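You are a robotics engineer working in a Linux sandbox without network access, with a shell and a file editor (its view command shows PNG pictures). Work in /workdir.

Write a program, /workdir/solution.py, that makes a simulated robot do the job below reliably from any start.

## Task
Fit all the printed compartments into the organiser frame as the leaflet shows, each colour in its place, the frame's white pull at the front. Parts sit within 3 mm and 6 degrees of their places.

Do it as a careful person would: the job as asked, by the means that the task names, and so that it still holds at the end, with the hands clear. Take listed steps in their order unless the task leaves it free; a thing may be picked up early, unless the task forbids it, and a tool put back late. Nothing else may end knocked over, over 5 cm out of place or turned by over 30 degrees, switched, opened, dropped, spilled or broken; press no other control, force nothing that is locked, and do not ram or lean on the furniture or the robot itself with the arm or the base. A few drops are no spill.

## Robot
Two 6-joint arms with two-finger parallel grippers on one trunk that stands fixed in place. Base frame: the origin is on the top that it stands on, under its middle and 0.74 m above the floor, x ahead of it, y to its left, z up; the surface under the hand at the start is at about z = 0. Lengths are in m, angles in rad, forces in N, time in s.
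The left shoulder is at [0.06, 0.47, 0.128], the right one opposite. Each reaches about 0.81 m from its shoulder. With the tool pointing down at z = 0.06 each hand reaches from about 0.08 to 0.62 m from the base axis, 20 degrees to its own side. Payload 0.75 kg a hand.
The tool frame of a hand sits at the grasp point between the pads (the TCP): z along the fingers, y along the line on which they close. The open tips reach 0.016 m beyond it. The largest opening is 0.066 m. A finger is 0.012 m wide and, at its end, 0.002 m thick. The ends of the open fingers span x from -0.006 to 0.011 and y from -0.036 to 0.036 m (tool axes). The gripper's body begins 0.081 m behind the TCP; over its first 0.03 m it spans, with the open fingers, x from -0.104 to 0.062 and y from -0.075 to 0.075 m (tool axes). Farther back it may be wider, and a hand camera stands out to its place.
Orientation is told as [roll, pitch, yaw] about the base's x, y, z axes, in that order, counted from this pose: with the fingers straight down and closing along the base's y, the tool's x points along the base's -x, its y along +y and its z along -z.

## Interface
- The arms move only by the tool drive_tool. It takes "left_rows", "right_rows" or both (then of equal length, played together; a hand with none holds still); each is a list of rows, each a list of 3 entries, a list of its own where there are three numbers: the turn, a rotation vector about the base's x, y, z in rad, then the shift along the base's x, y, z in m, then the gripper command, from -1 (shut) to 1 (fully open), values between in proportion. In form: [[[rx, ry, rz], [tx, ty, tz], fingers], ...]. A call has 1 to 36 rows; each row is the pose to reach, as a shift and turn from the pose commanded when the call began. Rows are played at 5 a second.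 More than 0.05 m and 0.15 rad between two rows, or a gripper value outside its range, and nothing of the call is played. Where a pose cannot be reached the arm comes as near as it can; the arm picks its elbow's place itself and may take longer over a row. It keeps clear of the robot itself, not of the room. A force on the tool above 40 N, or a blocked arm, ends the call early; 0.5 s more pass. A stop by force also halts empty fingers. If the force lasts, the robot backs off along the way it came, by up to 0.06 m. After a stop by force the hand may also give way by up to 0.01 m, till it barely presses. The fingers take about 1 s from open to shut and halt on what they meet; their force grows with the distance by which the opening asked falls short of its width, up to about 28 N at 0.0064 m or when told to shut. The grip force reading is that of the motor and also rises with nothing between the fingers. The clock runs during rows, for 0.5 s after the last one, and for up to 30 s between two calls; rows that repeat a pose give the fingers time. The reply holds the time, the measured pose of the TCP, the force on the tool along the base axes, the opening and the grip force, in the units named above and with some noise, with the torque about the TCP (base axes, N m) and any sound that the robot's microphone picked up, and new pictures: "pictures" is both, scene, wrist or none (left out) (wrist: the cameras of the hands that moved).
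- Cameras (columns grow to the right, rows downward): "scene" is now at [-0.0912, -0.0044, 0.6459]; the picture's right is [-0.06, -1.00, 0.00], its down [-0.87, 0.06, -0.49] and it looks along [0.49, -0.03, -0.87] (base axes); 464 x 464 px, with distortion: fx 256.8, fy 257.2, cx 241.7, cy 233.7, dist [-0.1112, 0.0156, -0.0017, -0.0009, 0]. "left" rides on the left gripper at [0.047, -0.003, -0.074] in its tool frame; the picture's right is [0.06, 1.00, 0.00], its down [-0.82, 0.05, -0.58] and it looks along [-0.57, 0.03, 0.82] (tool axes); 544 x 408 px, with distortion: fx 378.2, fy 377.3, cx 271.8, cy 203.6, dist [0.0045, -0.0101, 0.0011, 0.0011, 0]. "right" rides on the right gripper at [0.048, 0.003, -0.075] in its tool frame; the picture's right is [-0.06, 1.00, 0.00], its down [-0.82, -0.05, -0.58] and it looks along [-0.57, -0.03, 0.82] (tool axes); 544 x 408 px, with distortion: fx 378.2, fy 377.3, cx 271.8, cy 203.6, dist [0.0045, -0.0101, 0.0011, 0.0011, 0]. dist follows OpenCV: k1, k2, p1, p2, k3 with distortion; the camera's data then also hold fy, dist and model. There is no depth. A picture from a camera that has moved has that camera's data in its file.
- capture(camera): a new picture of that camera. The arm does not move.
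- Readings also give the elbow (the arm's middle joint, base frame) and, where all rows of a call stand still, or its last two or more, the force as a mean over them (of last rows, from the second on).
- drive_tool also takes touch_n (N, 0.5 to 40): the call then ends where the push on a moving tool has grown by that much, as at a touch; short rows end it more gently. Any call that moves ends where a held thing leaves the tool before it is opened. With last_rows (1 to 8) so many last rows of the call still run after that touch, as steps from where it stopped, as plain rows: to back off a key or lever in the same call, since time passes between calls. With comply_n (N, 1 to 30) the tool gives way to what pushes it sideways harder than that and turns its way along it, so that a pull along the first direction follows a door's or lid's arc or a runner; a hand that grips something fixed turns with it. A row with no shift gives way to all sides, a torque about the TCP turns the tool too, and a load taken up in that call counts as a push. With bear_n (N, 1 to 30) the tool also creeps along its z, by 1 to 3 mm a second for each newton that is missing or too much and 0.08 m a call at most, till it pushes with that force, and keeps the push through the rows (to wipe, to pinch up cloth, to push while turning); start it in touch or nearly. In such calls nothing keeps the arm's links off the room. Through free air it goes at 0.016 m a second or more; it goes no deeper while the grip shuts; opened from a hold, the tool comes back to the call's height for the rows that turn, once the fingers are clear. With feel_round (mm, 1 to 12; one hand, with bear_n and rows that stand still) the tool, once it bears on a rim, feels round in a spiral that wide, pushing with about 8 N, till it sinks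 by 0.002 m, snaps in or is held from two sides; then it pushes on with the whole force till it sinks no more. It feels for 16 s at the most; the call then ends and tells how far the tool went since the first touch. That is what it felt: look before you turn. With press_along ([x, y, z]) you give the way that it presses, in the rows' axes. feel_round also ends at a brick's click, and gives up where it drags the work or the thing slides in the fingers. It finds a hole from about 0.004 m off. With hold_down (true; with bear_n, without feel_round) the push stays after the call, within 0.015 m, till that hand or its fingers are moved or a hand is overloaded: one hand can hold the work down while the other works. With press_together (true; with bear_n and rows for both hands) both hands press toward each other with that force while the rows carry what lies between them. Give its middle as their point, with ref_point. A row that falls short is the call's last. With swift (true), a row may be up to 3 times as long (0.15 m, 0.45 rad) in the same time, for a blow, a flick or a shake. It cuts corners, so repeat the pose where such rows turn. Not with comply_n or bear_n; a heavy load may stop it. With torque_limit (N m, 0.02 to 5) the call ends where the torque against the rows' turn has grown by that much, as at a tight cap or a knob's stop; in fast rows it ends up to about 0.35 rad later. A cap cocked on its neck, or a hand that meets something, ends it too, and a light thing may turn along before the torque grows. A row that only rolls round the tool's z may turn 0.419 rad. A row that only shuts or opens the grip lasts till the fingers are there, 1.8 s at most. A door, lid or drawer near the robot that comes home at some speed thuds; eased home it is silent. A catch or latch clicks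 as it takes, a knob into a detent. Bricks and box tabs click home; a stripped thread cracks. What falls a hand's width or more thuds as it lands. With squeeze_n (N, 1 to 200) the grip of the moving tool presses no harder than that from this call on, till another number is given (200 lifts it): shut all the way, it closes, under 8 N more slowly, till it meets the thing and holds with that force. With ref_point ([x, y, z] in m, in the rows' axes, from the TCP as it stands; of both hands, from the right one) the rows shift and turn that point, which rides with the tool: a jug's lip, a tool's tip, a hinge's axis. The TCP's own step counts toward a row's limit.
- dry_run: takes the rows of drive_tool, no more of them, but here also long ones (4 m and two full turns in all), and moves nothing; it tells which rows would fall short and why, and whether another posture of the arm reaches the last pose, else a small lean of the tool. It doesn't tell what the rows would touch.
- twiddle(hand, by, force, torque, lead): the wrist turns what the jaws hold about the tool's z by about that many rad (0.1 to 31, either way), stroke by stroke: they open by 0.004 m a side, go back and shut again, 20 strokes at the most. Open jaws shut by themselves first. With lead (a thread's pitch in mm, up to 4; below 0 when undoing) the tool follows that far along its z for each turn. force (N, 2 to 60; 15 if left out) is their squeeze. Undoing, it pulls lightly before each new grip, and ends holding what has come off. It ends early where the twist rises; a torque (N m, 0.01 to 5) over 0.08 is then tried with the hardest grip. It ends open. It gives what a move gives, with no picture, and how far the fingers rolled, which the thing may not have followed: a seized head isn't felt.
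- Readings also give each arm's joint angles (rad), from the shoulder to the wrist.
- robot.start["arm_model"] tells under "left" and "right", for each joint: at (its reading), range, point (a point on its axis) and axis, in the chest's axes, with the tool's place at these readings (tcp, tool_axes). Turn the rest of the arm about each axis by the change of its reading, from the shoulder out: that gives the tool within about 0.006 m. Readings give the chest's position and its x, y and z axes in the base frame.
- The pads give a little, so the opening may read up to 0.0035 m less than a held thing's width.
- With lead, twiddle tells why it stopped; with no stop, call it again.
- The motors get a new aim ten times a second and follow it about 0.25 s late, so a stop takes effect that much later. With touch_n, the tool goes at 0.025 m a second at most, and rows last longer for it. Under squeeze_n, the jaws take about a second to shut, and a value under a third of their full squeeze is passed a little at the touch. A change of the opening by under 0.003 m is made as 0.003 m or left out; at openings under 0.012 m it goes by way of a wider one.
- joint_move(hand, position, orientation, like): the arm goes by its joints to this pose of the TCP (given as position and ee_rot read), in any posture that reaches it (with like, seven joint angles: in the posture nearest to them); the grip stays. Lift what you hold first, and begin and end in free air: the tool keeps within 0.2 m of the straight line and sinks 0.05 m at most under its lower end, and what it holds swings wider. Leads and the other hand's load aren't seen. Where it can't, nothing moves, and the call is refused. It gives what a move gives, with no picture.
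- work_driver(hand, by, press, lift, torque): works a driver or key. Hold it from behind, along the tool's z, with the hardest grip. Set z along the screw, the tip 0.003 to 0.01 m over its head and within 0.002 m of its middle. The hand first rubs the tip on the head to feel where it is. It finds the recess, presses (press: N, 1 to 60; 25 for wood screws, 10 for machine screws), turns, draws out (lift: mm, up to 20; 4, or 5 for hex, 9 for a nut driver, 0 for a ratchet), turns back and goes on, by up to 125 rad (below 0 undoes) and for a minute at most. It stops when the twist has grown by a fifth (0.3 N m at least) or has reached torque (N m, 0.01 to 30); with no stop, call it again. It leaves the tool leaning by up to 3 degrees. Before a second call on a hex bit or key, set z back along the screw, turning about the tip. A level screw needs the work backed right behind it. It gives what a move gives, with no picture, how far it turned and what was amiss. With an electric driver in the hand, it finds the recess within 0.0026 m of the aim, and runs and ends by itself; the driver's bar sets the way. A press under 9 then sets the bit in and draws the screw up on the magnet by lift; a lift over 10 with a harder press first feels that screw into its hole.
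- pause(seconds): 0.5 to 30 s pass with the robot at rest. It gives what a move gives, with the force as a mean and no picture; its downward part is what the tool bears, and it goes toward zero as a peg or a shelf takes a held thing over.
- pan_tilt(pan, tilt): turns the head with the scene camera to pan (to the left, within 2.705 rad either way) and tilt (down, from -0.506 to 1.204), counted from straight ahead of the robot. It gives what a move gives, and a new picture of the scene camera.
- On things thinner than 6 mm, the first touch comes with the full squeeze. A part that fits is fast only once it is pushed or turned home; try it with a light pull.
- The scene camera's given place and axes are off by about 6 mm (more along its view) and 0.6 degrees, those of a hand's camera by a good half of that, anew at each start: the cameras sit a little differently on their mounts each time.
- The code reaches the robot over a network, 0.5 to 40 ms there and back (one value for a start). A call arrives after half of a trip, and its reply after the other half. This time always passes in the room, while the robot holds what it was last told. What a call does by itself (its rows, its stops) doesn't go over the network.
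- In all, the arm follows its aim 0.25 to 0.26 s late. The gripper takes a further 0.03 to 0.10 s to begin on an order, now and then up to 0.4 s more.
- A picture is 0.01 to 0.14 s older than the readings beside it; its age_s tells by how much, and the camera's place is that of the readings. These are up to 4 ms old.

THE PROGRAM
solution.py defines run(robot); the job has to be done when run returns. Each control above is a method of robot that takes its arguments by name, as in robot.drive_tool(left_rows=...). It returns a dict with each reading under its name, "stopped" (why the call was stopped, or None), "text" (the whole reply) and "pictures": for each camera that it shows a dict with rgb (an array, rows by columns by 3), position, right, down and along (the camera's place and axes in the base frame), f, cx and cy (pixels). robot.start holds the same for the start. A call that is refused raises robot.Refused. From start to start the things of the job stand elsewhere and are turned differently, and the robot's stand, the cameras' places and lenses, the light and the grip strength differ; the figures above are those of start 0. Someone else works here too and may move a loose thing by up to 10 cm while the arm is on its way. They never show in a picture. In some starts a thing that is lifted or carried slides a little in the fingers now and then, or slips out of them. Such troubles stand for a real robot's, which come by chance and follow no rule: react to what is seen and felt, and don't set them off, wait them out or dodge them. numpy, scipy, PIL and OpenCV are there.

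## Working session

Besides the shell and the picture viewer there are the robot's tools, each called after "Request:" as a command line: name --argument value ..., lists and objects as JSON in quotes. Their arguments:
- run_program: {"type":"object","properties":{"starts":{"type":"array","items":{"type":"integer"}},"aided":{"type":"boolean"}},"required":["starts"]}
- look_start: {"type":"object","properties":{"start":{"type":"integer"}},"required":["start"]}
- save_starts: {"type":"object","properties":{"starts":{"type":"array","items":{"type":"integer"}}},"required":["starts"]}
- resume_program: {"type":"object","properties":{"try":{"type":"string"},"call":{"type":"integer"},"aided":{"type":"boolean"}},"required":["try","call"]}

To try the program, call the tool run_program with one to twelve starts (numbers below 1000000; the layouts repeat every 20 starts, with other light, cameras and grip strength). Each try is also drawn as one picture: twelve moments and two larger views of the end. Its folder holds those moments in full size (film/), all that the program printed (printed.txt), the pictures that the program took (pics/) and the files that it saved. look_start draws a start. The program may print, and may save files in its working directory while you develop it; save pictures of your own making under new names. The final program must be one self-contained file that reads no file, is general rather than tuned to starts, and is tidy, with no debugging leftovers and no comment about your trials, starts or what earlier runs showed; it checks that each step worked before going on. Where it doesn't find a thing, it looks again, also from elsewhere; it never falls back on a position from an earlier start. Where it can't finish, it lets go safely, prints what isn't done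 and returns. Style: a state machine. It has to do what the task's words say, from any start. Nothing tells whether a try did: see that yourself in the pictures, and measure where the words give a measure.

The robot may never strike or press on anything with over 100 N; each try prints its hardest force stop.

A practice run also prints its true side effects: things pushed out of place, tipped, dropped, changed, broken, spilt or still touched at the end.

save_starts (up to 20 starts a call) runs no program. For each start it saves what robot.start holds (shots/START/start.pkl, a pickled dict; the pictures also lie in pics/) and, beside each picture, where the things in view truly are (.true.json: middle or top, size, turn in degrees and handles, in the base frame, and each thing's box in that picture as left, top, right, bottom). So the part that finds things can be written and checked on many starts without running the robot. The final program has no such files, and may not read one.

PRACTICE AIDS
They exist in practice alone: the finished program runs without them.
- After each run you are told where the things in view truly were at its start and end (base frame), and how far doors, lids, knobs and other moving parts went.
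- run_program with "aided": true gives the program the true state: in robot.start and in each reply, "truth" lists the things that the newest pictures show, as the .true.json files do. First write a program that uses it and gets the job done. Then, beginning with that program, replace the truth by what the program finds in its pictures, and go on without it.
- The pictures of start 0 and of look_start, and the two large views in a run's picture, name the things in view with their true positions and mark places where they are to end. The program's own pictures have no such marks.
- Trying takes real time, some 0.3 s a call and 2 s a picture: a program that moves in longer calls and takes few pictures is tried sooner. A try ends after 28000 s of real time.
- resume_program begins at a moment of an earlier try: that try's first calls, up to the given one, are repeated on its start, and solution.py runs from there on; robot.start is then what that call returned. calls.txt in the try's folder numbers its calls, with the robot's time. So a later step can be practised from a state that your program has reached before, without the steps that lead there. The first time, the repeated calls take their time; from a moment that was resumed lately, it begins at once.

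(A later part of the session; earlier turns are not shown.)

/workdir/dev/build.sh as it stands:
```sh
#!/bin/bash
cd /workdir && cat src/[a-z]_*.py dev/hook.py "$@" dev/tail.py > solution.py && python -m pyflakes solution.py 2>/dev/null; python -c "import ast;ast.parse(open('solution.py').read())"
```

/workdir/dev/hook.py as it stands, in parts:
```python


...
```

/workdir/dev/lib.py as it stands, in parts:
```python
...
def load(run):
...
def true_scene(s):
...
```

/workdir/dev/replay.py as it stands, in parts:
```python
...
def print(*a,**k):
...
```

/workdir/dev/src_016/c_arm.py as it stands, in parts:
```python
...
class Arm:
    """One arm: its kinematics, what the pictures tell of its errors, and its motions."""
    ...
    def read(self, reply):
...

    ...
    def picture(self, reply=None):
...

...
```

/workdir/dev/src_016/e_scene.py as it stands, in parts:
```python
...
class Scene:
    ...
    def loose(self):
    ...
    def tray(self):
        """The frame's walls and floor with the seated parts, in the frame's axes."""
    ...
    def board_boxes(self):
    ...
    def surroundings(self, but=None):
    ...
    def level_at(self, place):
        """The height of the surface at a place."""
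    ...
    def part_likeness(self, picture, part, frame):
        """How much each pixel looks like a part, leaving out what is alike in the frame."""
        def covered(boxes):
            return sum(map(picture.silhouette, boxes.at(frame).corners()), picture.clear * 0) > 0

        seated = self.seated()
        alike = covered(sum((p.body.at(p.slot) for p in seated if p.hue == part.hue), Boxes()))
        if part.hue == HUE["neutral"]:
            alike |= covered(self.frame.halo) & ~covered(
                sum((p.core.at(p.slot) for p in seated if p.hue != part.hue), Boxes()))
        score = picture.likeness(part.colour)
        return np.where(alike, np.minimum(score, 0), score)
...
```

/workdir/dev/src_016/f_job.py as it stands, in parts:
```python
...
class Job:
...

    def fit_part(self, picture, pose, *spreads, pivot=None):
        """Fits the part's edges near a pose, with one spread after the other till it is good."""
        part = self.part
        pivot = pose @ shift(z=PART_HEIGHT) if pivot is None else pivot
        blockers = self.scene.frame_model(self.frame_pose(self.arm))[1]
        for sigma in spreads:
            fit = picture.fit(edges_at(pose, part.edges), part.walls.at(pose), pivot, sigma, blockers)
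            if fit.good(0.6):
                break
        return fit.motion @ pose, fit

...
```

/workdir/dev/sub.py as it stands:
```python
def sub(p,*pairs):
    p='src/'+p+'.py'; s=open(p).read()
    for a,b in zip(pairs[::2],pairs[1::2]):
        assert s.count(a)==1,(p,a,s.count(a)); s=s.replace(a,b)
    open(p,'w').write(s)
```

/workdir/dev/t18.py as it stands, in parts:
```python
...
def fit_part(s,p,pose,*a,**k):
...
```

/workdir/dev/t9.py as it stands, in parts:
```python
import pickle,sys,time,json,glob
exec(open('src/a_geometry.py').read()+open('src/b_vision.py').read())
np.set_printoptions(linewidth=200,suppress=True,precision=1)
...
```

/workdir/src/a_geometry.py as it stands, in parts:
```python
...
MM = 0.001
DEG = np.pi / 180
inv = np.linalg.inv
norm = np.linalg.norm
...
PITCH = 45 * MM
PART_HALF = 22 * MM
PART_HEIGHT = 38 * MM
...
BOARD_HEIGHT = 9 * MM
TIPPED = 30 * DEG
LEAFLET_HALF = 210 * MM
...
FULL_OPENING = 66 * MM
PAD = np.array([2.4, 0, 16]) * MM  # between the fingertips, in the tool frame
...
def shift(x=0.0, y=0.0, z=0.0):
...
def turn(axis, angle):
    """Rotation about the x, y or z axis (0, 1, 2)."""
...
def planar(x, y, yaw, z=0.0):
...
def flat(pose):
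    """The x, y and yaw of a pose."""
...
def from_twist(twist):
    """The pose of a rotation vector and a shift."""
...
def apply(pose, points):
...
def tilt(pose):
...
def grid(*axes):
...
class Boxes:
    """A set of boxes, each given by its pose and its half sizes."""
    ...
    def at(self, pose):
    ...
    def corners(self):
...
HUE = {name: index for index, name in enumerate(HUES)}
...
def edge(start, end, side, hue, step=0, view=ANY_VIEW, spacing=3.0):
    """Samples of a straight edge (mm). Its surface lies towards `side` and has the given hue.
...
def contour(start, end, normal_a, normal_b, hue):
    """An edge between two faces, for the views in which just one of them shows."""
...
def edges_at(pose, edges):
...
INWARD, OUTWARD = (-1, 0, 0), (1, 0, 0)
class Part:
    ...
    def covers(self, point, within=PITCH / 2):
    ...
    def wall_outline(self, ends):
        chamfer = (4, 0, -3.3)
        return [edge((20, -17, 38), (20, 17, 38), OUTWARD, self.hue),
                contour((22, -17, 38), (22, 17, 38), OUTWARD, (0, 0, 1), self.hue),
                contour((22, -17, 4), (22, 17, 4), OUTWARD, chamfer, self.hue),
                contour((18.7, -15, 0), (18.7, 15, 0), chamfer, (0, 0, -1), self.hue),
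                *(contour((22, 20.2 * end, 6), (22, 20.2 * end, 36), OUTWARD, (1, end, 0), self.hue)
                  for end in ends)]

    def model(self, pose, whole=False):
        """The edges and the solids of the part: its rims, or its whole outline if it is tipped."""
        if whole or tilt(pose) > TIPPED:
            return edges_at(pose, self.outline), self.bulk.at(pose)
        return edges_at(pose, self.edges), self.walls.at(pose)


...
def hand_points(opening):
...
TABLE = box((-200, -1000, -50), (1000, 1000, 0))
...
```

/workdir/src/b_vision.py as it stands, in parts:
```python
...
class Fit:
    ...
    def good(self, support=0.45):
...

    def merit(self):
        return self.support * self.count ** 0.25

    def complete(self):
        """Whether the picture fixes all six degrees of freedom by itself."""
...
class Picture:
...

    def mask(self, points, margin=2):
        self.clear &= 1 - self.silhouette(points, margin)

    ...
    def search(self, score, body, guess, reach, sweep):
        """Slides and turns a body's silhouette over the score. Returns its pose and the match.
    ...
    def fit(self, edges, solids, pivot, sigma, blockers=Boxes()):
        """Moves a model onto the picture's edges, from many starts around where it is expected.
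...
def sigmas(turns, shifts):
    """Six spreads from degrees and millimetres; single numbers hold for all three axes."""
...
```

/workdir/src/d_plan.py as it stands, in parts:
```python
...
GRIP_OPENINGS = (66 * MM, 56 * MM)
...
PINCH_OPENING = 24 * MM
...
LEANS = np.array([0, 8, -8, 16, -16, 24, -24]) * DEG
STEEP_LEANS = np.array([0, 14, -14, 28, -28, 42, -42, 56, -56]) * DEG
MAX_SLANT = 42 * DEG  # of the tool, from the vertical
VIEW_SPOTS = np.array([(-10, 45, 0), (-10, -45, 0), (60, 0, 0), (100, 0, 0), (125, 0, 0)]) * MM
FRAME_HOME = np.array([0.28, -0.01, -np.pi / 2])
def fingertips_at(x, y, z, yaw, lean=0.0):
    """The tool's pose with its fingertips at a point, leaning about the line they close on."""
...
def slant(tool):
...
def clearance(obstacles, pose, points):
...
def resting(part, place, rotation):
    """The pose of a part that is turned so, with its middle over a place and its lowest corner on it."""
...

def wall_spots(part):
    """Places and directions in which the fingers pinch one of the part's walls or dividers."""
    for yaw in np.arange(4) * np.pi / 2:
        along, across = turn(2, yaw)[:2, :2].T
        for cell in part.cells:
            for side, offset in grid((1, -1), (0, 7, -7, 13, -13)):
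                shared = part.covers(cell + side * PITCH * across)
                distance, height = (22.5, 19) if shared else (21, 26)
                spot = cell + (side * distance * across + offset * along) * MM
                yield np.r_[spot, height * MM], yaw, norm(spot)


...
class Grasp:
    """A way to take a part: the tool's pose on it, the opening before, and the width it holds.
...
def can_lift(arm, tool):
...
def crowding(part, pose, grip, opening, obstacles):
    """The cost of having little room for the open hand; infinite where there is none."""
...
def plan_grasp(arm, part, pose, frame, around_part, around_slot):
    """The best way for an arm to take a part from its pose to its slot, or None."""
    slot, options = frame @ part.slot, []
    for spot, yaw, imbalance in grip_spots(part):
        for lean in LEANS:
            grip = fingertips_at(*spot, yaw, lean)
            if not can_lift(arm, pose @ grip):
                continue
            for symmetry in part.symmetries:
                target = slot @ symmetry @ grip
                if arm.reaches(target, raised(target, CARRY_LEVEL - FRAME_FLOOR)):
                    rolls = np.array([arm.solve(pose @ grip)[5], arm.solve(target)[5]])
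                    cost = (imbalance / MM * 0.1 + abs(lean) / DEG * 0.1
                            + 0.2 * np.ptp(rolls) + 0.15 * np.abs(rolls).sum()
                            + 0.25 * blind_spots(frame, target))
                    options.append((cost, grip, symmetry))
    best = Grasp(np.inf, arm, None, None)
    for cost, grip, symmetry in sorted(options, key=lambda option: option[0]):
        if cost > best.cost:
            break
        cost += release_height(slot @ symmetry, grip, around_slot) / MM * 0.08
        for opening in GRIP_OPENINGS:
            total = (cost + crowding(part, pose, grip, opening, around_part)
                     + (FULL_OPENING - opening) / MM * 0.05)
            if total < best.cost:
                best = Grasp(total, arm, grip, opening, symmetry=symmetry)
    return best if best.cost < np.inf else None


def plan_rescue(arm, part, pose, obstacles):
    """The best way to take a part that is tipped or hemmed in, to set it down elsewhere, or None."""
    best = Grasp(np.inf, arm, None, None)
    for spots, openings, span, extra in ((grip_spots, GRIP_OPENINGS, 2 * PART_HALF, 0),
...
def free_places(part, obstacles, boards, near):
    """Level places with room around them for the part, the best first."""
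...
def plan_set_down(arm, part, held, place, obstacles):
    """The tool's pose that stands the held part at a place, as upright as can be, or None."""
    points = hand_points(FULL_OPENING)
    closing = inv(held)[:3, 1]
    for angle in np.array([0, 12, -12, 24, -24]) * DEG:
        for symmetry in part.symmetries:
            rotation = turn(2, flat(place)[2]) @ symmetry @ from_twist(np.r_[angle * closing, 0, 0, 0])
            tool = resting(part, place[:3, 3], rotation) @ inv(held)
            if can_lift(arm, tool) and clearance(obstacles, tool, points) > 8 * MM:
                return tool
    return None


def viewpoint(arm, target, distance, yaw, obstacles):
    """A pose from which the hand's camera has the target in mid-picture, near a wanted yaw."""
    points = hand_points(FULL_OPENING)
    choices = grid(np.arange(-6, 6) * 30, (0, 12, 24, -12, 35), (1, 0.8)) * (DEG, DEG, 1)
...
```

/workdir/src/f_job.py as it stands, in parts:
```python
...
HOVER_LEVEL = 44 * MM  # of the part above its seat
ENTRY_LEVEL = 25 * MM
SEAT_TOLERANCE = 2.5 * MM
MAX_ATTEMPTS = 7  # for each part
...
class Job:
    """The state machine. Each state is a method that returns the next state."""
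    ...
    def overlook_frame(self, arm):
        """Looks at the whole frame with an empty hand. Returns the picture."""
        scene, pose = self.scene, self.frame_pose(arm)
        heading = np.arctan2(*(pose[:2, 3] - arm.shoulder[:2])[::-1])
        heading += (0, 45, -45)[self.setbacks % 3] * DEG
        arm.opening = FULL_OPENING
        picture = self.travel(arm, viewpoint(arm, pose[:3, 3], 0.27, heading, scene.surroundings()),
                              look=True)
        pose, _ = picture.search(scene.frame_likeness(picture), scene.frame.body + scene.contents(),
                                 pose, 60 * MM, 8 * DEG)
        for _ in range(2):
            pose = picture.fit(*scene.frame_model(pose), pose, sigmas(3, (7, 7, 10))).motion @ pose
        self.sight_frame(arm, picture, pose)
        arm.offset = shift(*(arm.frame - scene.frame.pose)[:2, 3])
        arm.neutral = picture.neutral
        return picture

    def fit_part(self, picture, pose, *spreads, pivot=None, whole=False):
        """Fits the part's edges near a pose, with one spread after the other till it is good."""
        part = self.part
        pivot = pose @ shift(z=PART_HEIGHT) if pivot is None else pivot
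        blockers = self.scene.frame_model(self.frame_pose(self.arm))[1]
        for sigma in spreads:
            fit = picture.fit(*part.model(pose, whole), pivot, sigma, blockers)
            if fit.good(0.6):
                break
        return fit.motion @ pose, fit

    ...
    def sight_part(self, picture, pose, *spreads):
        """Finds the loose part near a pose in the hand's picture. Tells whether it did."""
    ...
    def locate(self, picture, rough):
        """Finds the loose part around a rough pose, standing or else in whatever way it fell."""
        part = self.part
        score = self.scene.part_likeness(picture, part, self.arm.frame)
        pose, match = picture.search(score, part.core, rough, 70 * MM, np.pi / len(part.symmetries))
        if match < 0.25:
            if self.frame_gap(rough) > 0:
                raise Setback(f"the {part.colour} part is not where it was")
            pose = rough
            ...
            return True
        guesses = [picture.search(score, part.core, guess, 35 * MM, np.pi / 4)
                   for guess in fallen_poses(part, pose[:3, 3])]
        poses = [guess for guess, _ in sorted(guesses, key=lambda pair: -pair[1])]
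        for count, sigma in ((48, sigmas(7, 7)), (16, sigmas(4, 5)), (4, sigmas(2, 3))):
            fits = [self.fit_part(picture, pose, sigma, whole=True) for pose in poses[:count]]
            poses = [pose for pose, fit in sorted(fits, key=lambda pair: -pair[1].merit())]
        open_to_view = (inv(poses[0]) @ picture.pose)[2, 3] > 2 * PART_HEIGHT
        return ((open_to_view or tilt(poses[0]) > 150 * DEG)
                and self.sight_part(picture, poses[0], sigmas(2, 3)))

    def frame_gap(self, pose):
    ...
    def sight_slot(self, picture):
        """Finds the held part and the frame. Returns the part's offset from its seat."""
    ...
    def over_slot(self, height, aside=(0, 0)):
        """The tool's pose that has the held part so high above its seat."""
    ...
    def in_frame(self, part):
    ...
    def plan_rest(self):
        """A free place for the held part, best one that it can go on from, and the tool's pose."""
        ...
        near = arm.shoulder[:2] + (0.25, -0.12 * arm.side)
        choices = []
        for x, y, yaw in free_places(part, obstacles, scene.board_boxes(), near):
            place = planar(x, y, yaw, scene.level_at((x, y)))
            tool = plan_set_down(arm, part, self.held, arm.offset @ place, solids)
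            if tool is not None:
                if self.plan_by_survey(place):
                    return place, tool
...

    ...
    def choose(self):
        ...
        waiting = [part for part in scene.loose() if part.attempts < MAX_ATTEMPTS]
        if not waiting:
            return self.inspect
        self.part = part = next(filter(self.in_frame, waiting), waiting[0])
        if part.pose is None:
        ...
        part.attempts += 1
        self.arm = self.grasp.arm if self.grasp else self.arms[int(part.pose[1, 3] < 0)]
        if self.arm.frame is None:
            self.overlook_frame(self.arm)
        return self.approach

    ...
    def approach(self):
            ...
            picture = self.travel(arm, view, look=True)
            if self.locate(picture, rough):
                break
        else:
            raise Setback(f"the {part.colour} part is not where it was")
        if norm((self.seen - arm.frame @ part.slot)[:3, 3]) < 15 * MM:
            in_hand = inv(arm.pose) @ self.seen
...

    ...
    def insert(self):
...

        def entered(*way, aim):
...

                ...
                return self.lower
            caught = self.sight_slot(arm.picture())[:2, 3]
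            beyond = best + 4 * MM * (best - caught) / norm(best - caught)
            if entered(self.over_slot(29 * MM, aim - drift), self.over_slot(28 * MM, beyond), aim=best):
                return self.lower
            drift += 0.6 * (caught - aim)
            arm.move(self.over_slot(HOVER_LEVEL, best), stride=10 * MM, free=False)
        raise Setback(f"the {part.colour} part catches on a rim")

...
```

View /workdir/dev/a.png

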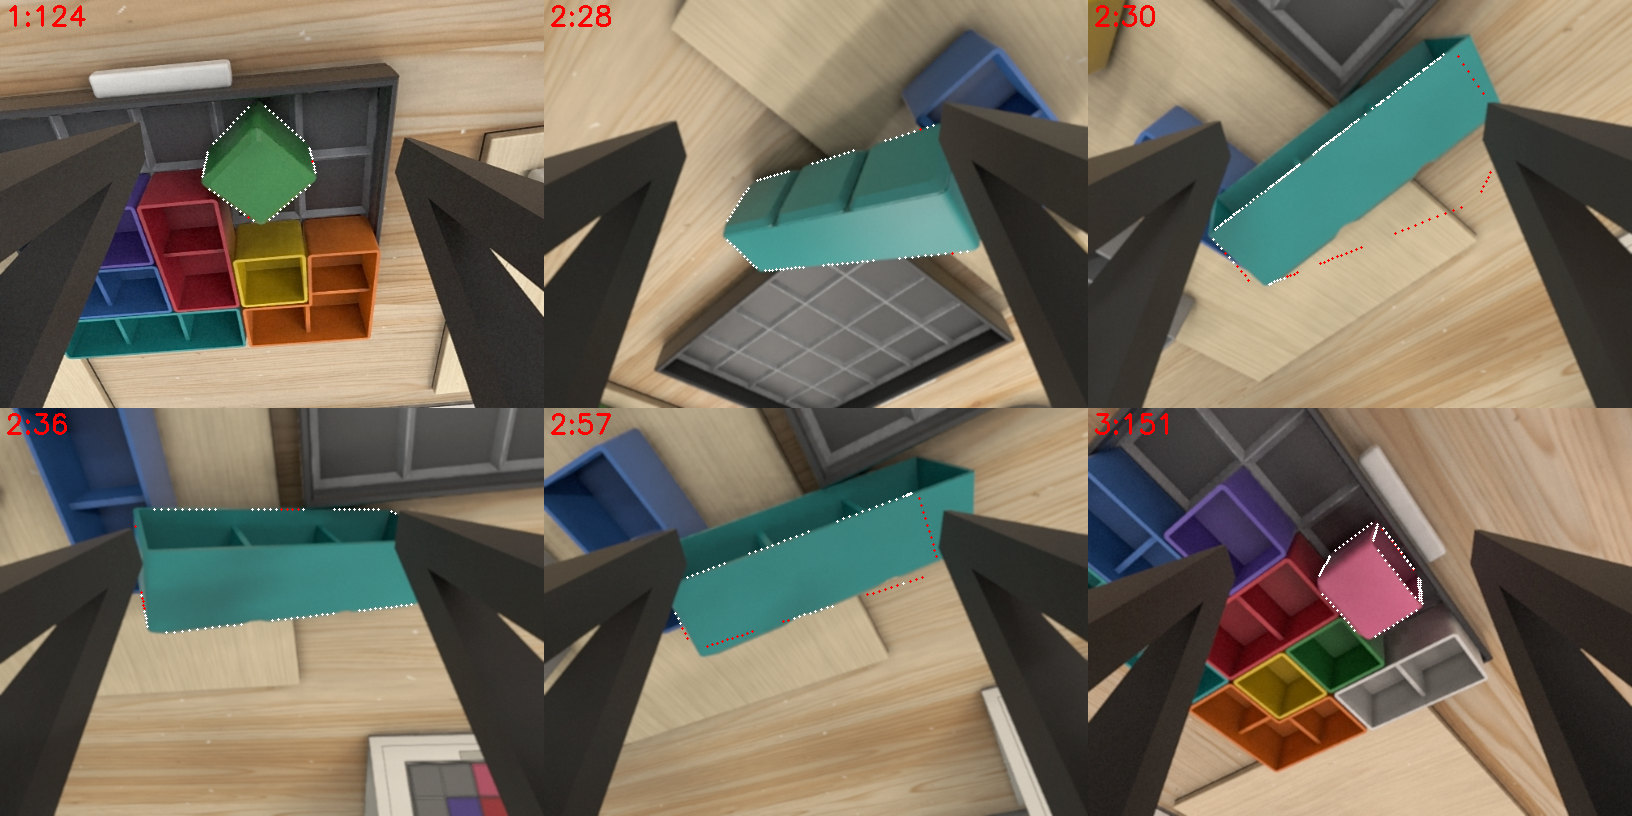

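```bash
cd /workdir && cat > /tmp/e.py <<'EOF'
exec(open('dev/sub.py').read())
sub('f_job','''        for count, sigma in ((48, sigmas(7, 7)), (16, sigmas(4, 5)), (4, sigmas(2, 3))):
            fits = [self.fit_part(picture, pose, sigma, whole=True) for pose in poses[:count]]
            poses = [pose for pose, fit in sorted(fits, key=lambda pair: -pair[1].merit())]
        open_to_view = (inv(poses[0]) @ picture.pose)[2, 3] > 2 * PART_HEIGHT
        return ((open_to_view or tilt(poses[0]) > 150 * DEG)
                and self.sight_part(picture, poses[0], sigmas(2, 3)))
''','''        for count, sigma in ((48, sigmas(7, 7)), (16, sigmas(4, 5)), (4, sigmas(2, 3))):
            fits = [self.fit_part(picture, pose, sigma, whole=True) for pose in poses[:count]]
            fits.sort(key=lambda pair: -merit(*pair))
            poses = [pose for pose, _ in fits]
        return fits[0][1].good(0.7) and self.sight_part(picture, poses[0], sigmas(2, 3))
''',
'''        guesses = [picture.search(score, part.core, guess, 35 * MM, np.pi / 4)
''','''
        def merit(pose, fit):
            covered = picture.covered(part.core.at(pose)) & (picture.clear > 0)
            return fit.support * fit.count ** 0.15 * max(score[covered].sum(), 0)

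        guesses = [picture.search(score, part.core, guess, 35 * MM, np.pi / 4)
''')
sub('b_vision','''    def merit(self):
        return self.support * self.count ** 0.25

''','',
'''    def mask(self, points, margin=2):''','''    def covered(self, boxes):
        return sum(map(self.silhouette, boxes.corners()), np.zeros_like(self.clear)) > 0

    def mask(self, points, margin=2):''')
sub('e_scene','''        def covered(boxes):
            return sum(map(picture.silhouette, boxes.at(frame).corners()), picture.clear * 0) > 0

        seated = self.seated()
        alike = covered(sum((p.body.at(p.slot) for p in seated if p.hue == part.hue), Boxes()))
        if part.hue == HUE["neutral"]:
            alike |= covered(self.frame.halo) & ~covered(
                sum((p.core.at(p.slot) for p in seated if p.hue != part.hue), Boxes()))
''','''        same = sum((p.body.at(p.slot) for p in self.seated() if p.hue == part.hue), Boxes())
        other = sum((p.core.at(p.slot) for p in self.seated() if p.hue != part.hue), Boxes())
        alike = picture.covered(same.at(frame))
        if part.hue == HUE["neutral"]:
            alike |= picture.covered(self.frame.halo.at(frame)) & ~picture.covered(other.at(frame))
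''')
sub('a_geometry','''        return [edge((20, -17, 38), (20, 17, 38), OUTWARD, self.hue),
                contour((22, -17, 38), (22, 17, 38), OUTWARD, (0, 0, 1), self.hue),
''','''        return [edge((22, -17, 38), (22, 17, 38), (-1, 0, -1), self.hue),
''',
'''        """The edges and the solids of the part: its rims, or its whole outline if it is tipped."""
        if whole or tilt(pose) > TIPPED:
            return edges_at(pose, self.outline), self.bulk.at(pose)
        return edges_at(pose, self.edges), self.walls.at(pose)
''','''        """The edges and the solids of the part: its rims, or its outline if it is tipped over."""
        if tilt(pose) > TIPPED:
            return edges_at(pose, self.outline), self.bulk.at(pose)
        return edges_at(pose, self.edges), self.walls.at(pose)
''','TIPPED = 30 * DEG','TIPPED = 55 * DEG')
EOF
python /tmp/e.py; python dev/t18.py 'dev/fall_016_*.pkl' 2:186,2:30,2:36,3:155,2:57,1:41
```

```text
0:27 teal True sup 0.97 cnt 182 tilt 1 mid [60.9 74.5 46.8] z [  1.  -1. 100.] low 27 7.9s
0:104 purple True sup 0.89 cnt 67 tilt 34 mid [ 89.9 -22.2  33.5] z [-56.  -0.  83.] low 6 6.5s
0:137 white True sup 0.92 cnt 131 tilt 17 mid [-147.5  -49.3   37.9] z [-29.   1.  96.] low 7 0.2s
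1:41 orange True sup 0.94 cnt 195 tilt 44 mid [-289.5  129.5   44.7] z [-70.   4.  72.] low 7 11.7s
1:91 yellow True sup 0.96 cnt 84 tilt 0 mid [-221.1   -3.2   66.4] z [  0.  -0. 100.] low 46 6.4s
1:124 green True sup 0.90 cnt 58 tilt 179 mid [-45.9 -53.   27.8] z [  -1.   -1. -100.] low 9 6.6s
1:128 green True sup 0.93 cnt 59 tilt 179 mid [-46.4 -54.1  30. ] z [   0.   -2. -100.] low 10 6.4s
1:133 green True sup 0.84 cnt 51 tilt 179 mid [-47.1 -54.1  29.9] z [  -2.   -1. -100.] low 11 6.3s
1:137 green True sup 0.81 cnt 49 tilt 179 mid [-48.6 -55.   27.9] z [   2.   -1. -100.] low 8 6.2s
1:142 green True sup 0.74 cnt 43 tilt 178 mid [-45.5 -56.8  29.6] z [   3.    3. -100.] low 10 6.2s
1:147 green True sup 0.85 cnt 51 tilt 179 mid [-44.5 -56.6  28.8] z [  -0.    2. -100.] low 9 6.3s
1:149 green True sup 0.94 cnt 60 tilt 180 mid [-45.7 -52.7  28.6] z [  -0.    0. -100.] low 10 6.5s
2:28 teal True sup 0.92 cnt 75 tilt 89 mid [128.4 113.   47.4] z [-24. -97.   1.] low 1 7.4s
2:30 teal True sup 0.80 cnt 100 tilt 91 mid [129.3 114.8  45.9] z [-23. -97.  -2.] low -2 7.6s
2:34 teal True sup 0.89 cnt 107 tilt 90 mid [126.3 111.1  49.5] z [24. 97. -1.] low 3 7.5s
2:36 teal True sup 0.82 cnt 90 tilt 92 mid [128.3 114.7  44.4] z [-21. -98.  -3.] low -3 6.9s
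2:37 teal True sup 0.84 cnt 70 tilt 90 mid [129.3 111.8  46.3] z [-23. -97.  -0.] low 0 7.5s
2:39 teal True sup 0.70 cnt 99 tilt 90 mid [124.2 109.6  43.9] z [23. 97.  0.] low -2 7.8s
2:43 teal True sup 0.97 cnt 91 tilt 90 mid [128.6 111.2  46.5] z [-23. -97.  -1.] low -0 7.8s
2:44 teal True sup 0.80 cnt 118 tilt 91 mid [127.  114.5  45. ] z [-22. -98.  -2.] low -2 7.4s
2:49 teal True sup 0.92 cnt 94 tilt 87 mid [129.5 112.   45.2] z [-25. -97.   5.] low -2 7.3s
2:53 teal True sup 0.83 cnt 107 tilt 90 mid [129.2 112.9  45.4] z [-23. -97.  -0.] low -3 7.3s
2:57 teal True sup 0.83 cnt 94 tilt 92 mid [130.2 115.   44.4] z [-22. -97.  -3.] low -4 7.1s
2:59 teal True sup 0.89 cnt 81 tilt 90 mid [129.3 111.   46.6] z [-24. -97.   0.] low -0 7.3s
2:60 teal True sup 0.95 cnt 98 tilt 91 mid [127.1 114.3  46.5] z [-23. -97.  -1.] low -1 6.9s
2:62 teal True sup 0.89 cnt 92 tilt 90 mid [130.4 112.3  46.1] z [-22. -97.  -1.] low -1 7.0s
2:132 purple True sup 0.77 cnt 59 tilt 35 mid [ 89.  -22.3  34.8] z [-57.   2.  82.] low 6 6.0s
2:186 green True sup 0.81 cnt 68 tilt 91 mid [-152.2   88.8   21.6] z [ 98. -19.  -3.] low -1 6.2s
3:119 green True sup 0.72 cnt 64 tilt 22 mid [-147.    56.6   32.5] z [-25.  28.  93.] low 6 6.4s
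3:151 pink True sup 0.96 cnt 82 tilt 92 mid [-18.3 -64.9  35.2] z [   6. -100.   -3.] low 9 6.4s
3:155 pink True sup 0.86 cnt 54 tilt 91 mid [ -9.1 -68.2  49.9] z [ -7. 100.  -2.] low 22 6.2s
3:159 pink True sup 0.91 cnt 40 tilt 89 mid [-19.4 -68.3  31. ] z [   7. -100.    2.] low 7 6.4s
3:161 pink True sup 0.89 cnt 75 tilt 90 mid [-16.5 -67.   32.7] z [   7. -100.   -1.] low 10 6.3s
3:165 pink True sup 0.74 cnt 37 tilt 68 mid [-19.  -73.9  32.4] z [ 10. -92.  38.] low 1 5.8s
3:167 pink True sup 0.86 cnt 73 tilt 91 mid [-17.1 -65.3  34.2] z [   5. -100.   -2.] low 10 6.4s
3:172 pink True sup 0.88 cnt 40 tilt 88 mid [-16.5 -70.   31.4] z [   5. -100.    4.] low 7 6.4s
3:174 pink True sup 0.93 cnt 79 tilt 92 mid [-18.9 -66.5  34.9] z [   5. -100.   -3.] low 10 6.7s
3:179 pink True sup 0.88 cnt 40 tilt 88 mid [-16.3 -68.3  32.5] z [   5. -100.    2.] low 8 6.1s
3:180 pink True sup 0.87 cnt 54 tilt 90 mid [-16.7 -70.7  37.4] z [ -6. 100.   1.] low 13 6.4s
3:181 pink True sup 0.85 cnt 72 tilt 91 mid [-17.3 -66.3  32.9] z [   5. -100.   -3.] low 9 6.2s
3:195 yellow True sup 0.85 cnt 75 tilt 1 mid [ 35.1 -42.2  64.9] z [ -1.   1. 100.] low 46 6.5s
39:135 pink True sup 0.96 cnt 85 tilt 14 mid [-91.1 -54.7  60.9] z [-25.   1.  97.] low 37 6.4s
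4:66 blue True sup 0.77 cnt 118 tilt 17 mid [80.1 10.5 39.3] z [-28.  -2.  96.] low 7 7.9s
4:88 red True sup 0.89 cnt 119 tilt 0 mid [-94.5  59.2  64.4] z [ -0.  -1. 100.] low 45 7.8s
4:152 pink True sup 0.90 cnt 79 tilt 1 mid [-65.9 -39.6  63.7] z [ -1.   1. 100.] low 45 6.5s
```

```bash
cd /workdir && cat > /tmp/e.py <<'EOF'
exec(open('dev/sub.py').read())
sub('a_geometry','def model(self, pose, whole=False):','def model(self, pose):')
sub('f_job','pivot=None, whole=False):','pivot=None):','part.model(pose, whole)','part.model(pose)','sigma, whole=True)','sigma)',
'''        arm.opening = FULL_OPENING
        for swing in np.array([0, 2, 1, -1]) * np.pi / 2 + (part.attempts - 1) * 0.7:''','''        arm.opening, ups = FULL_OPENING, []
        for swing in np.array([0, 1, 2, -1]) * np.pi / 2 + (part.attempts - 1) * 0.7:''',
'''            if self.locate(picture, rough):
                break
''','''            if self.locate(picture, rough):
                if tilt(self.seen) < TIPPED or any(up @ self.seen[:3, 2] > 0.97 for up in ups):
                    break
                ups.append(self.seen[:3, 2])  # how a part lies is told by two views that agree
''',
'''        self.arm = self.grasp.arm if self.grasp else self.arms[int(part.pose[1, 3] < 0)]
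''','''        self.arm = self.grasp.arm if self.grasp else self.arms[int(part.pose[1, 3] < 0)]
        if part.attempts in (3, 5) and abs(part.pose[1, 3]) < 0.1:
            self.arm = next(arm for arm in self.arms if arm is not self.arm)
''',
'''        if not waiting:
            return self.inspect
''','''        if not waiting or any(self.in_frame(part) for part in scene.loose() if part not in waiting):
            return self.inspect
''',
'''            caught = self.sight_slot(arm.picture())[:2, 3]
            beyond = best + 4 * MM * (best - caught) / norm(best - caught)
            if entered(self.over_slot(29 * MM, aim - drift), self.over_slot(28 * MM, beyond), aim=best):
                return self.lower
''','''            caught = self.sight_slot(arm.picture())[:2, 3]
            for sweep in (-RIM_SWEEP, RIM_SWEEP):
                beyond = np.where(best, 3 * best, sweep * np.sign(caught))
                if entered(self.over_slot(RIM_LEVEL, beyond), aim=best):
                    return self.lower
''',
'''ENTRY_LEVEL = 25 * MM
''','''RIM_LEVEL = 28 * MM  # at which it bears lightly on a neighbour's rim
ENTRY_LEVEL = 25 * MM
RIM_SWEEP = 8 * MM
''',
'''        choices = []
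        for x, y, yaw in free_places(part, obstacles, scene.board_boxes(), near):
            place = planar(x, y, yaw, scene.level_at((x, y)))
            tool = plan_set_down(arm, part, self.held, arm.offset @ place, solids)
''','''        choices = []
        for x, y, yaw in free_places(part, obstacles, scene.board_boxes(), near):
            place = planar(x, y, yaw, scene.level_at((x, y)))
            tool = plan_set_down(arm, part, self.held, arm.offset @ place, solids)
''')
sub('d_plan','''STEEP_LEANS = np.array([0, 14, -14, 28, -28, 42, -42, 56, -56]) * DEG
MAX_SLANT = 42 * DEG  # of the tool, from the vertical
''','''MAX_SLANT = 52 * DEG  # of the tool, from the vertical
''',
'''def wall_spots(part):
    """Places and directions in which the fingers pinch one of the part's walls or dividers."""
    for yaw in np.arange(4) * np.pi / 2:
        along, across = turn(2, yaw)[:2, :2].T
        for cell in part.cells:
            for side, offset in grid((1, -1), (0, 7, -7, 13, -13)):
                shared = part.covers(cell + side * PITCH * across)
                distance, height = (22.5, 19) if shared else (21, 26)
                spot = cell + (side * distance * across + offset * along) * MM
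                yield np.r_[spot, height * MM], yaw, norm(spot)
''','''def spanning_grips(part):
    """Grips across one of the part's cells from any side, each with its span and its cost."""
    for cell in part.cells:
        ways = [(turn(0, angle), PART_HEIGHT) for angle in (np.pi / 2, -np.pi / 2)]
        for yaw in np.arange(4) * np.pi / 2:
            if not any(part.covers(cell + side * PITCH * turn(2, yaw)[:2, 1]) for side in (1, -1)):
                ways.append((turn(2, yaw), 2 * PART_HALF))
        for way, span in ways:
            for lean, offset, aside in grid(np.arange(0, 360, 12), (5, 12), (0, 10, -10)):
                grip = (shift(*cell, PART_HEIGHT / 2) @ way @ turn(1, lean * DEG)
                        @ fingertips_at(aside * MM, 0, offset * MM, 0))
                if part.core.distance(apply(grip, PAD[None]))[0] < -6 * MM:
                    yield grip, span, 0.2 * offset + 0.05 * abs(aside) + 0.05 * norm(cell) / MM


def pinching_grips(part):
    """Grips on one of the part's walls or dividers, each with its span and its cost."""
    for yaw in np.arange(4) * np.pi / 2:
        along, across = turn(2, yaw)[:2, :2].T
        for cell in part.cells:
            for side, offset, lean in grid((1, -1), (0, 7, -7, 13, -13), np.arange(-4, 5) * 14):
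                shared = part.covers(cell + side * PITCH * across)
                distance, height = (22.5, 19) if shared else (21, 26)
                spot = cell + (side * distance * across + offset * along) * MM
                grip = fingertips_at(*spot, height * MM, yaw, lean * DEG)
                yield grip, 2.5 * MM, 4 + 0.05 * norm(spot) / MM
''',
'''    best = Grasp(np.inf, arm, None, None)
    for spots, openings, span, extra in ((grip_spots, GRIP_OPENINGS, 2 * PART_HALF, 0),
                                         (wall_spots, (PINCH_OPENING, 16 * MM), 2.5 * MM, 3)):
        for spot, yaw, imbalance in spots(part):
            for lean in STEEP_LEANS:
                grip = fingertips_at(*spot, yaw, lean)
                cost = (extra + imbalance / MM * 0.05
                        + (lean ** 2 + slant(pose @ grip) ** 2) / DEG ** 2 * 0.002)
                camera_height = (grip @ arm.mount)[2, 3]
                if cost < best.cost and camera_height > 70 * MM and can_lift(arm, pose @ grip):
                    for rank, opening in enumerate(openings):
                        total = cost + 0.5 * rank + crowding(part, pose, grip, opening, obstacles)
                        if total < best.cost:
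                            best = Grasp(total, arm, grip, opening, span)
    return best if best.cost < np.inf else None
''','''    best = Grasp(np.inf, arm, None, None)
    for grip, span, cost in (*spanning_grips(part), *pinching_grips(part)):
        cost += (slant(grip) * 0.1 + slant(pose @ grip) ** 2 / DEG * 0.003) / DEG
        if cost < best.cost and can_lift(arm, pose @ grip):
            for rank, gap in enumerate((22 * MM, 13 * MM)):
                total = cost + 0.5 * rank + crowding(part, pose, grip, span + gap, obstacles)
                if total < best.cost:
                    best = Grasp(total, arm, grip, span + gap, span)
    return best if best.cost < np.inf else None
''',
'''    """The tool's pose that stands the held part at a place, as upright as can be, or None."""
    points = hand_points(FULL_OPENING)
    closing = inv(held)[:3, 1]
    for angle in np.array([0, 12, -12, 24, -24]) * DEG:
        for symmetry in part.symmetries:
            rotation = turn(2, flat(place)[2]) @ symmetry @ from_twist(np.r_[angle * closing, 0, 0, 0])
            tool = resting(part, place[:3, 3], rotation) @ inv(held)
            if can_lift(arm, tool) and clearance(obstacles, tool, points) > 8 * MM:
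                return tool
    return None
''','''    """The tool's pose that stands the held part at a place, as upright as can be, or None.

    From a tilt of up to 45 degrees, the part settles on its feet by itself.
    """
    grip, points = inv(held), hand_points(FULL_OPENING)
    axis = np.cross(grip[:3, 2], (0, 0, -1)) + (1e-9, 0, 0)
    least = max(0, slant(grip) - MAX_SLANT + 2 * DEG)
    for angle in np.arange(least, max(least, 32 * DEG) + DEG, 14 * DEG):
        for symmetry in part.symmetries:
            tipped = from_twist(np.r_[angle * axis / norm(axis), 0, 0, 0])
            tool = resting(part, place[:3, 3], turn(2, flat(place)[2]) @ symmetry @ tipped) @ grip
            if can_lift(arm, tool) and clearance(obstacles, tool, points) > 8 * MM:
                return tool
    return None
''')
EOF
python /tmp/e.py; cat > dev/t19.py <<'EOF'
exec(open('dev/lib.py').read())
L=load('016_start0')
class R: start=L[0][2]
j=Job(R); rng=np.random.default_rng(1)
def trial(s,i,pose,nseat,label):
    j.scene=sc=true_scene(s); sc.frame.pose=planar(.28,-.01,-np.pi/2); j.part=p=sc.parts[i]
    for q in sc.parts[:nseat]: q.seated=True
    pose=pose(p,sc); out=[]
    for arm in j.arms:
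        if arm.side*pose[1,3]<-.1: continue
        j.arm=arm; t=time.process_time()
        g=plan_rescue(arm,p,pose,TABLE+sc.surroundings(p)+sc.tray().at(sc.frame.pose))
        if not g: out.append(arm.name+' NO GRIP'); continue
        j.held=inv(g.grip); t1=time.process_time()
        try:
            place,tool=j.plan_rest(); r='down %s tilt %.0f slant %.0f'%(np.round(place[:2,3]*1000),tilt(tool@j.held)/DEG,slant(tool)/DEG)
        except Setback as e: r='NO ROOM'
        out.append('%s c%.1f span %.0f lean %.0f slant %.0f %s %.1f+%.1fs'%(arm.name[0],g.cost,g.span*1000,slant(g.grip)/DEG,slant(pose@g.grip)/DEG,r,t1-t,time.process_time()-t1))
    print(label,p.colour,' | '.join(out))
def mk(mid,z,x):
    z=np.array(z,float); z/=norm(z); x=np.array(x,float); x-=z*(x@z); x/=norm(x); T=np.eye(4); T[:3,:3]=np.c_[x,np.cross(z,x),z]; T[:3,3]=np.array(mid)*MM-z*.019
    return lambda p,sc: sc.frame.pose@T
trial(1,6,mk((-46,-54,29),(0,0,-1),(1,.9,0)),6,'1')
trial(3,8,mk((-18,-66,33.5),(.05,-1,0),(1,0,0)),8,'3')
trial(2,0,mk((128,112,46.5),(-.23,-.97,0),(.97,-.23,.42)),0,'2')
for k in range(12):
    i=rng.integers(11); ax=rng.integers(4)*np.pi/2; yaw=rng.uniform(0,7); ang=(90,90,90,180)[k%4]
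    def f(p,sc):
        return resting(p,p.pose[:3,3],turn(2,yaw)@turn(0,ang*DEG)@turn(2,ax))
    trial(k,i,f,i,f'{ang} ax{ax/DEG:.0f}')
EOF
python dev/t19.py
```

```text
1 green l c18.2 span 44 lean 168 slant 12 down [380. 280.] tilt 118 slant 50 0.1+0.7s | r c18.2 span 44 lean 168 slant 12 down [ 320. -420.] tilt 118 slant 50 0.1+0.7s
3 pink l c9.5 span 44 lean 84 slant 6 down [320. 300.] tilt 34 slant 50 0.2+0.2s | r c10.7 span 44 lean 96 slant 6 down [ 400. -300.] tilt 46 slant 50 0.2+0.2s
2 teal r c10.0 span 38 lean 90 slant 1 down [ 320. -420.] tilt 40 slant 50 0.2+0.3s
90 ax180 purple r c9.2 span 44 lean 72 slant 18 down [ 340. -300.] tilt 22 slant 50 0.1+0.5s
90 ax0 teal r c10.0 span 38 lean 90 slant 0 down [ 480. -360.] tilt 40 slant 50 0.2+1.2s
90 ax90 blue r c10.3 span 44 lean 72 slant 18 down [ 320. -440.] tilt 22 slant 50 0.1+0.4s
180 ax270 red l c19.4 span 44 lean 168 slant 12 down [300. 440.] tilt 118 slant 50 0.1+0.4s
90 ax180 white l c10.3 span 44 lean 72 slant 18 down [300. 240.] tilt 22 slant 50 0.1+0.3s
90 ax270 yellow r c9.2 span 44 lean 72 slant 18 down [ 280. -280.] tilt 22 slant 50 0.1+0.5s
90 ax90 pink l c9.2 span 44 lean 72 slant 18 down [320. 340.] tilt 22 slant 50 0.1+0.2s
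180 ax90 orange l c19.9 span 44 lean 168 slant 12 down [340. 440.] tilt 118 slant 50 0.1+0.3s
90 ax0 grey r c10.8 span 44 lean 72 slant 18 down [ 300. -300.] tilt 22 slant 50 0.1+0.5s
90 ax0 yellow r c9.2 span 44 lean 72 slant 18 down [ 280. -260.] tilt 22 slant 50 0.1+0.4s
90 ax270 teal r c9.2 span 44 lean 72 slant 18 down [ 440. -340.] tilt 22 slant 50 0.2+0.3s
180 ax90 purple r c18.2 span 44 lean 168 slant 12 down [ 320. -400.] tilt 118 slant 50 0.1+0.5s
```

```bash
cd /workdir && cat > dev/hook_rep.py <<'EOF'

_ins = Job.insert
_mv = Arm.move
_T = []
def move(a, *p, **k):
    r = _mv(a, *p, **k)
    f = sys._getframe(1).f_code.co_name
    if f == "entered": _T.append(("s" if len(p) > 1 else "d") + ("+" if (a.pose - p[-1])[2, 3] < 4.5 * MM else "-"))
    if f == "ease": _T.append(".")
    return r
import sys
Arm.move = move
def insert(self):
    if self.part.colour != "yellow": return _ins(self)
    out = []
    for k in range(6):
        _T.clear(); f0 = self.arm.frame
        r = _ins(self)
        if k < 5:
            self.arm.move(self.over_slot(50 * MM), stride=8 * MM, free=False)
            self.sight_slot(self.arm.move(self.over_slot(72 * MM, (0.004 * (k - 2), 0.004 * (k % 2))), look=True))
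        out.append("".join(_T) + "(%.0f)" % (norm((self.arm.frame - f0)[:2, 3]) / MM))
    print(self.arm.name, *out)
    return r
Job.insert = insert
EOF
dev/build.sh dev/hook_rep.py
```

```text
(no output)
```

Request:
run_program --starts '[4,39,0,26]'

```text
start 4: the program ran to its end; ended at 474 s after 230 calls; force stops 0; side effects: none; picture: runs/017_start4/film.png
truly, at the start (base frame, m): organiser frame middle [0.345, 0.041, 0.014], turned -94.0 degrees; corner compartment middle [0.426, 0.376, 0.028], turned -2.0 degrees; long compartment middle [0.444, -0.238, 0.028], turned -79.0 degrees; square compartment middle [0.222, -0.193, 0.028], turned -71.0 degrees; double compartment middle [0.431, 0.233, 0.028], turned -92.0 degrees; double compartment middle [0.33, -0.203, 0.028], turned 11.0 degrees; double compartment middle [0.242, 0.261, 0.028], turned -2.0 degrees; square compartment middle [0.324, 0.237, 0.028], turned -98.0 degrees; square compartment middle [0.238, -0.282, 0.028], turned -84.0 degrees; corner compartment middle [0.334, -0.356, 0.028], turned 102.0 degrees; square compartment middle [0.23, 0.405, 0.028], turned -27.0 degrees; square compartment middle [0.336, 0.334, 0.028], turned 10.0 degrees; parts board middle [0.34, -0.258, 0.005], turned -79.0 degrees; parts board middle [0.349, 0.317, 0.005], turned -92.0 degrees; leaflet middle [0.627, 0.031, 0.133], turned -89.0 degrees
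truly, at the end (base frame, m): organiser frame middle [0.272, 0.009, 0.014], turned -88.0 degrees; corner compartment middle [0.32, 0.079, 0.027], turned -88.0 degrees; long compartment middle [0.347, -0.033, 0.027], turned -87.0 degrees; square compartment middle [0.209, 0.052, 0.027], turned -87.0 degrees; double compartment middle [0.279, 0.009, 0.027], turned -88.0 degrees; double compartment middle [0.304, -0.057, 0.027], turned 92.0 degrees; double compartment middle [0.229, 0.098, 0.027], turned 93.0 degrees; square compartment middle [0.254, 0.054, 0.027], turned -88.0 degrees; square compartment middle [0.258, -0.036, 0.027], turned -87.0 degrees; corner compartment middle [0.236, -0.06, 0.027], turned -87.0 degrees; square compartment middle [0.299, 0.055, 0.027], turned -88.0 degrees; square compartment middle [0.21, 0.007, 0.027], turned 2.0 degrees; parts board middle [0.349, 0.317, 0.005], turned -92.0 degrees; parts board middle [0.34, -0.257, 0.005], turned -79.0 degrees
left .d+(0) .d+(1) .d-s-s+(1) ..d+(0) ..d+(0) .d+(1)
lower: @97 the yellow part does not go into its place
left ..d+(0) .d+(0) .d+(1) .d+(0) .d+(1) .d+(0)
right ...d+(0) ..d+(1) .d+(0) ..d+(0) .d+(0) .d+(0)
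ins 2 2 2 3 2 2 5 3 3 2 3 2 2 2 2 2 2 2 2 2 4 3 2 3 2 2 3
All compartments are fitted.
real 788 s

start 39: the program ran to its end; ended at 433 s after 210 calls; force stops 0; side effects: none; picture: runs/017_start39/film.png
truly, at the start (base frame, m): organiser frame middle [0.312, -0.01, 0.014], turned -91.0 degrees; corner compartment middle [0.435, 0.334, 0.028], turned -3.0 degrees; long compartment middle [0.438, -0.29, 0.028], turned -81.0 degrees; square compartment middle [0.217, -0.256, 0.028], turned 37.0 degrees; double compartment middle [0.438, 0.192, 0.028], turned -93.0 degrees; double compartment middle [0.326, -0.251, 0.028], turned 9.0 degrees; double compartment middle [0.249, 0.22, 0.028], turned -3.0 degrees; square compartment middle [0.331, 0.196, 0.028], turned -99.0 degrees; square compartment middle [0.231, -0.326, 0.028], turned -86.0 degrees; corner compartment middle [0.343, -0.367, 0.028], turned -81.0 degrees; square compartment middle [0.245, 0.329, 0.028], turned 133.0 degrees; square compartment middle [0.33, 0.307, 0.028], turned -83.0 degrees; parts board middle [0.334, -0.305, 0.005], turned -81.0 degrees; parts board middle [0.357, 0.275, 0.005], turned -93.0 degrees; leaflet middle [0.625, -0.015, 0.133], turned -90.0 degrees
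truly, at the end (base frame, m): organiser frame middle [0.286, -0.014, 0.014], turned -95.0 degrees; corner compartment middle [0.344, 0.05, 0.027], turned -95.0 degrees; long compartment middle [0.356, -0.065, 0.027], turned -95.0 degrees; square compartment middle [0.229, 0.037, 0.027], turned -5.0 degrees; double compartment middle [0.293, -0.014, 0.027], turned -95.0 degrees; double compartment middle [0.308, -0.084, 0.027], turned 85.0 degrees; double compartment middle [0.256, 0.08, 0.027], turned 85.0 degrees; square compartment middle [0.274, 0.033, 0.027], turned -95.0 degrees; square compartment middle [0.266, -0.056, 0.027], turned -5.0 degrees; corner compartment middle [0.241, -0.077, 0.027], turned -95.0 degrees; square compartment middle [0.319, 0.028, 0.027], turned 85.0 degrees; square compartment middle [0.225, -0.008, 0.027], turned -96.0 degrees; parts board middle [0.334, -0.305, 0.005], turned -81.0 degrees; parts board middle [0.357, 0.275, 0.005], turned -93.0 degrees
left ...d+(1) ...d+(0) ..d+(0) .d+(0) ...d+(0) ...d+(1)
grip: @107 the purple part is not where it was
right .d-s+(2) ...d+(1) .d+(0) ..d+(0) .d+(0) ...d+(0)
ins 2 3 2 3 4 4 3 2 4 4 3 3 2 3 4 4 2 3 2 4 4
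All compartments are fitted.
real 707 s

start 0: the program ran to its end; ended at 430 s after 207 calls; force stops 0; side effects: none; picture: runs/017_start0/film.png
truly, at the start (base frame, m): organiser frame middle [0.376, -0.045, 0.014], turned -90.0 degrees; corner compartment middle [0.412, 0.293, 0.028], turned 2.0 degrees; long compartment middle [0.438, -0.354, 0.028], turned -91.0 degrees; square compartment middle [0.229, -0.265, 0.028], turned -83.0 degrees; double compartment middle [0.447, 0.174, 0.028], turned 142.0 degrees; double compartment middle [0.338, -0.284, 0.028], turned -28.0 degrees; double compartment middle [0.237, 0.164, 0.028], turned 2.0 degrees; square compartment middle [0.321, 0.147, 0.028], turned -94.0 degrees; square compartment middle [0.228, -0.355, 0.028], turned -96.0 degrees; corner compartment middle [0.331, -0.414, 0.028], turned -91.0 degrees; square compartment middle [0.232, 0.32, 0.028], turned 28.0 degrees; square compartment middle [0.31, 0.257, 0.028], turned -78.0 degrees; parts board middle [0.333, -0.352, 0.005], turned -91.0 degrees; parts board middle [0.34, 0.228, 0.005], turned -88.0 degrees; leaflet middle [0.625, -0.065, 0.133], turned -90.0 degrees
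truly, at the end (base frame, m): organiser frame middle [0.286, -0.041, 0.014], turned -93.0 degrees; corner compartment middle [0.341, 0.024, 0.027], turned -93.0 degrees; long compartment middle [0.356, -0.091, 0.027], turned -94.0 degrees; square compartment middle [0.227, 0.007, 0.027], turned -93.0 degrees; double compartment middle [0.292, -0.041, 0.027], turned 86.0 degrees; double compartment middle [0.311, -0.11, 0.027], turned 87.0 degrees; double compartment middle [0.252, 0.052, 0.027], turned 87.0 degrees; square compartment middle [0.272, 0.005, 0.027], turned -94.0 degrees; square compartment middle [0.267, -0.084, 0.027], turned -94.0 degrees; corner compartment middle [0.243, -0.106, 0.027], turned -94.0 degrees; square compartment middle [0.317, 0.002, 0.027], turned -2.0 degrees; square compartment middle [0.224, -0.037, 0.027], turned -94.0 degrees; parts board middle [0.333, -0.352, 0.005], turned -91.0 degrees; parts board middle [0.34, 0.228, 0.005], turned -88.0 degrees
grip: @31 the orange part is not where it was
left .d+(0) ..d+(1) .d-s+(0) ...d+(1) ..d+(1) ...d+(0)
right ..d+(1) .d+(1) ...d+(1) ..d+(0) .d+(0) .d+(0)
ins 2 3 2 8 2 3 4 4 3 4 2 2 2 3 3 2 4 3 2 2 2
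All compartments are fitted.
real 701 s

start 26: the program ran to its end; ended at 426 s after 202 calls; force stops 0; side effects: none; picture: runs/017_start26/film.png
truly, at the start (base frame, m): organiser frame middle [0.398, 0.019, 0.014], turned -89.0 degrees; corner compartment middle [0.47, 0.382, 0.028], turned 0.0 degrees; long compartment middle [0.509, -0.289, 0.028], turned 27.0 degrees; square compartment middle [0.298, -0.169, 0.028], turned -92.0 degrees; double compartment middle [0.48, 0.24, 0.028], turned -90.0 degrees; double compartment middle [0.396, -0.217, 0.028], turned -10.0 degrees; double compartment middle [0.29, 0.26, 0.028], turned 0.0 degrees; square compartment middle [0.384, 0.257, 0.028], turned 162.0 degrees; square compartment middle [0.282, -0.258, 0.028], turned -105.0 degrees; corner compartment middle [0.352, -0.351, 0.028], turned 169.0 degrees; square compartment middle [0.29, 0.4, 0.028], turned -86.0 degrees; square compartment middle [0.367, 0.35, 0.028], turned -80.0 degrees; parts board middle [0.386, -0.272, 0.005], turned -100.0 degrees; parts board middle [0.395, 0.32, 0.005], turned -90.0 degrees; leaflet middle [0.675, 0.008, 0.133], turned -91.0 degrees
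truly, at the end (base frame, m): organiser frame middle [0.274, 0.011, 0.014], turned -88.0 degrees; corner compartment middle [0.323, 0.081, 0.027], turned -88.0 degrees; long compartment middle [0.349, -0.032, 0.027], turned 92.0 degrees; square compartment middle [0.211, 0.054, 0.027], turned -87.0 degrees; double compartment middle [0.281, 0.012, 0.027], turned -88.0 degrees; double compartment middle [0.306, -0.056, 0.027], turned 92.0 degrees; double compartment middle [0.232, 0.1, 0.027], turned 92.0 degrees; square compartment middle [0.257, 0.055, 0.027], turned 92.0 degrees; square compartment middle [0.26, -0.034, 0.027], turned -88.0 degrees; corner compartment middle [0.237, -0.058, 0.027], turned -88.0 degrees; square compartment middle [0.302, 0.057, 0.027], turned -178.0 degrees; square compartment middle [0.213, 0.009, 0.027], turned -88.0 degrees; parts board middle [0.395, 0.32, 0.005], turned -90.0 degrees; parts board middle [0.386, -0.271, 0.005], turned -100.0 degrees
left ...d+(1) ...d+(0) .d+(0) .d+(0) ...d+(0) ...d+(0)
right ..d-s+(1) ..d+(1) ...d+(1) .d+(0) .d+(0) ..d+(1)
ins 3 3 3 3 4 4 2 2 4 4 2 2 2 3 5 3 4 2 2 3 4
All compartments are fitted.
real 715 s
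```

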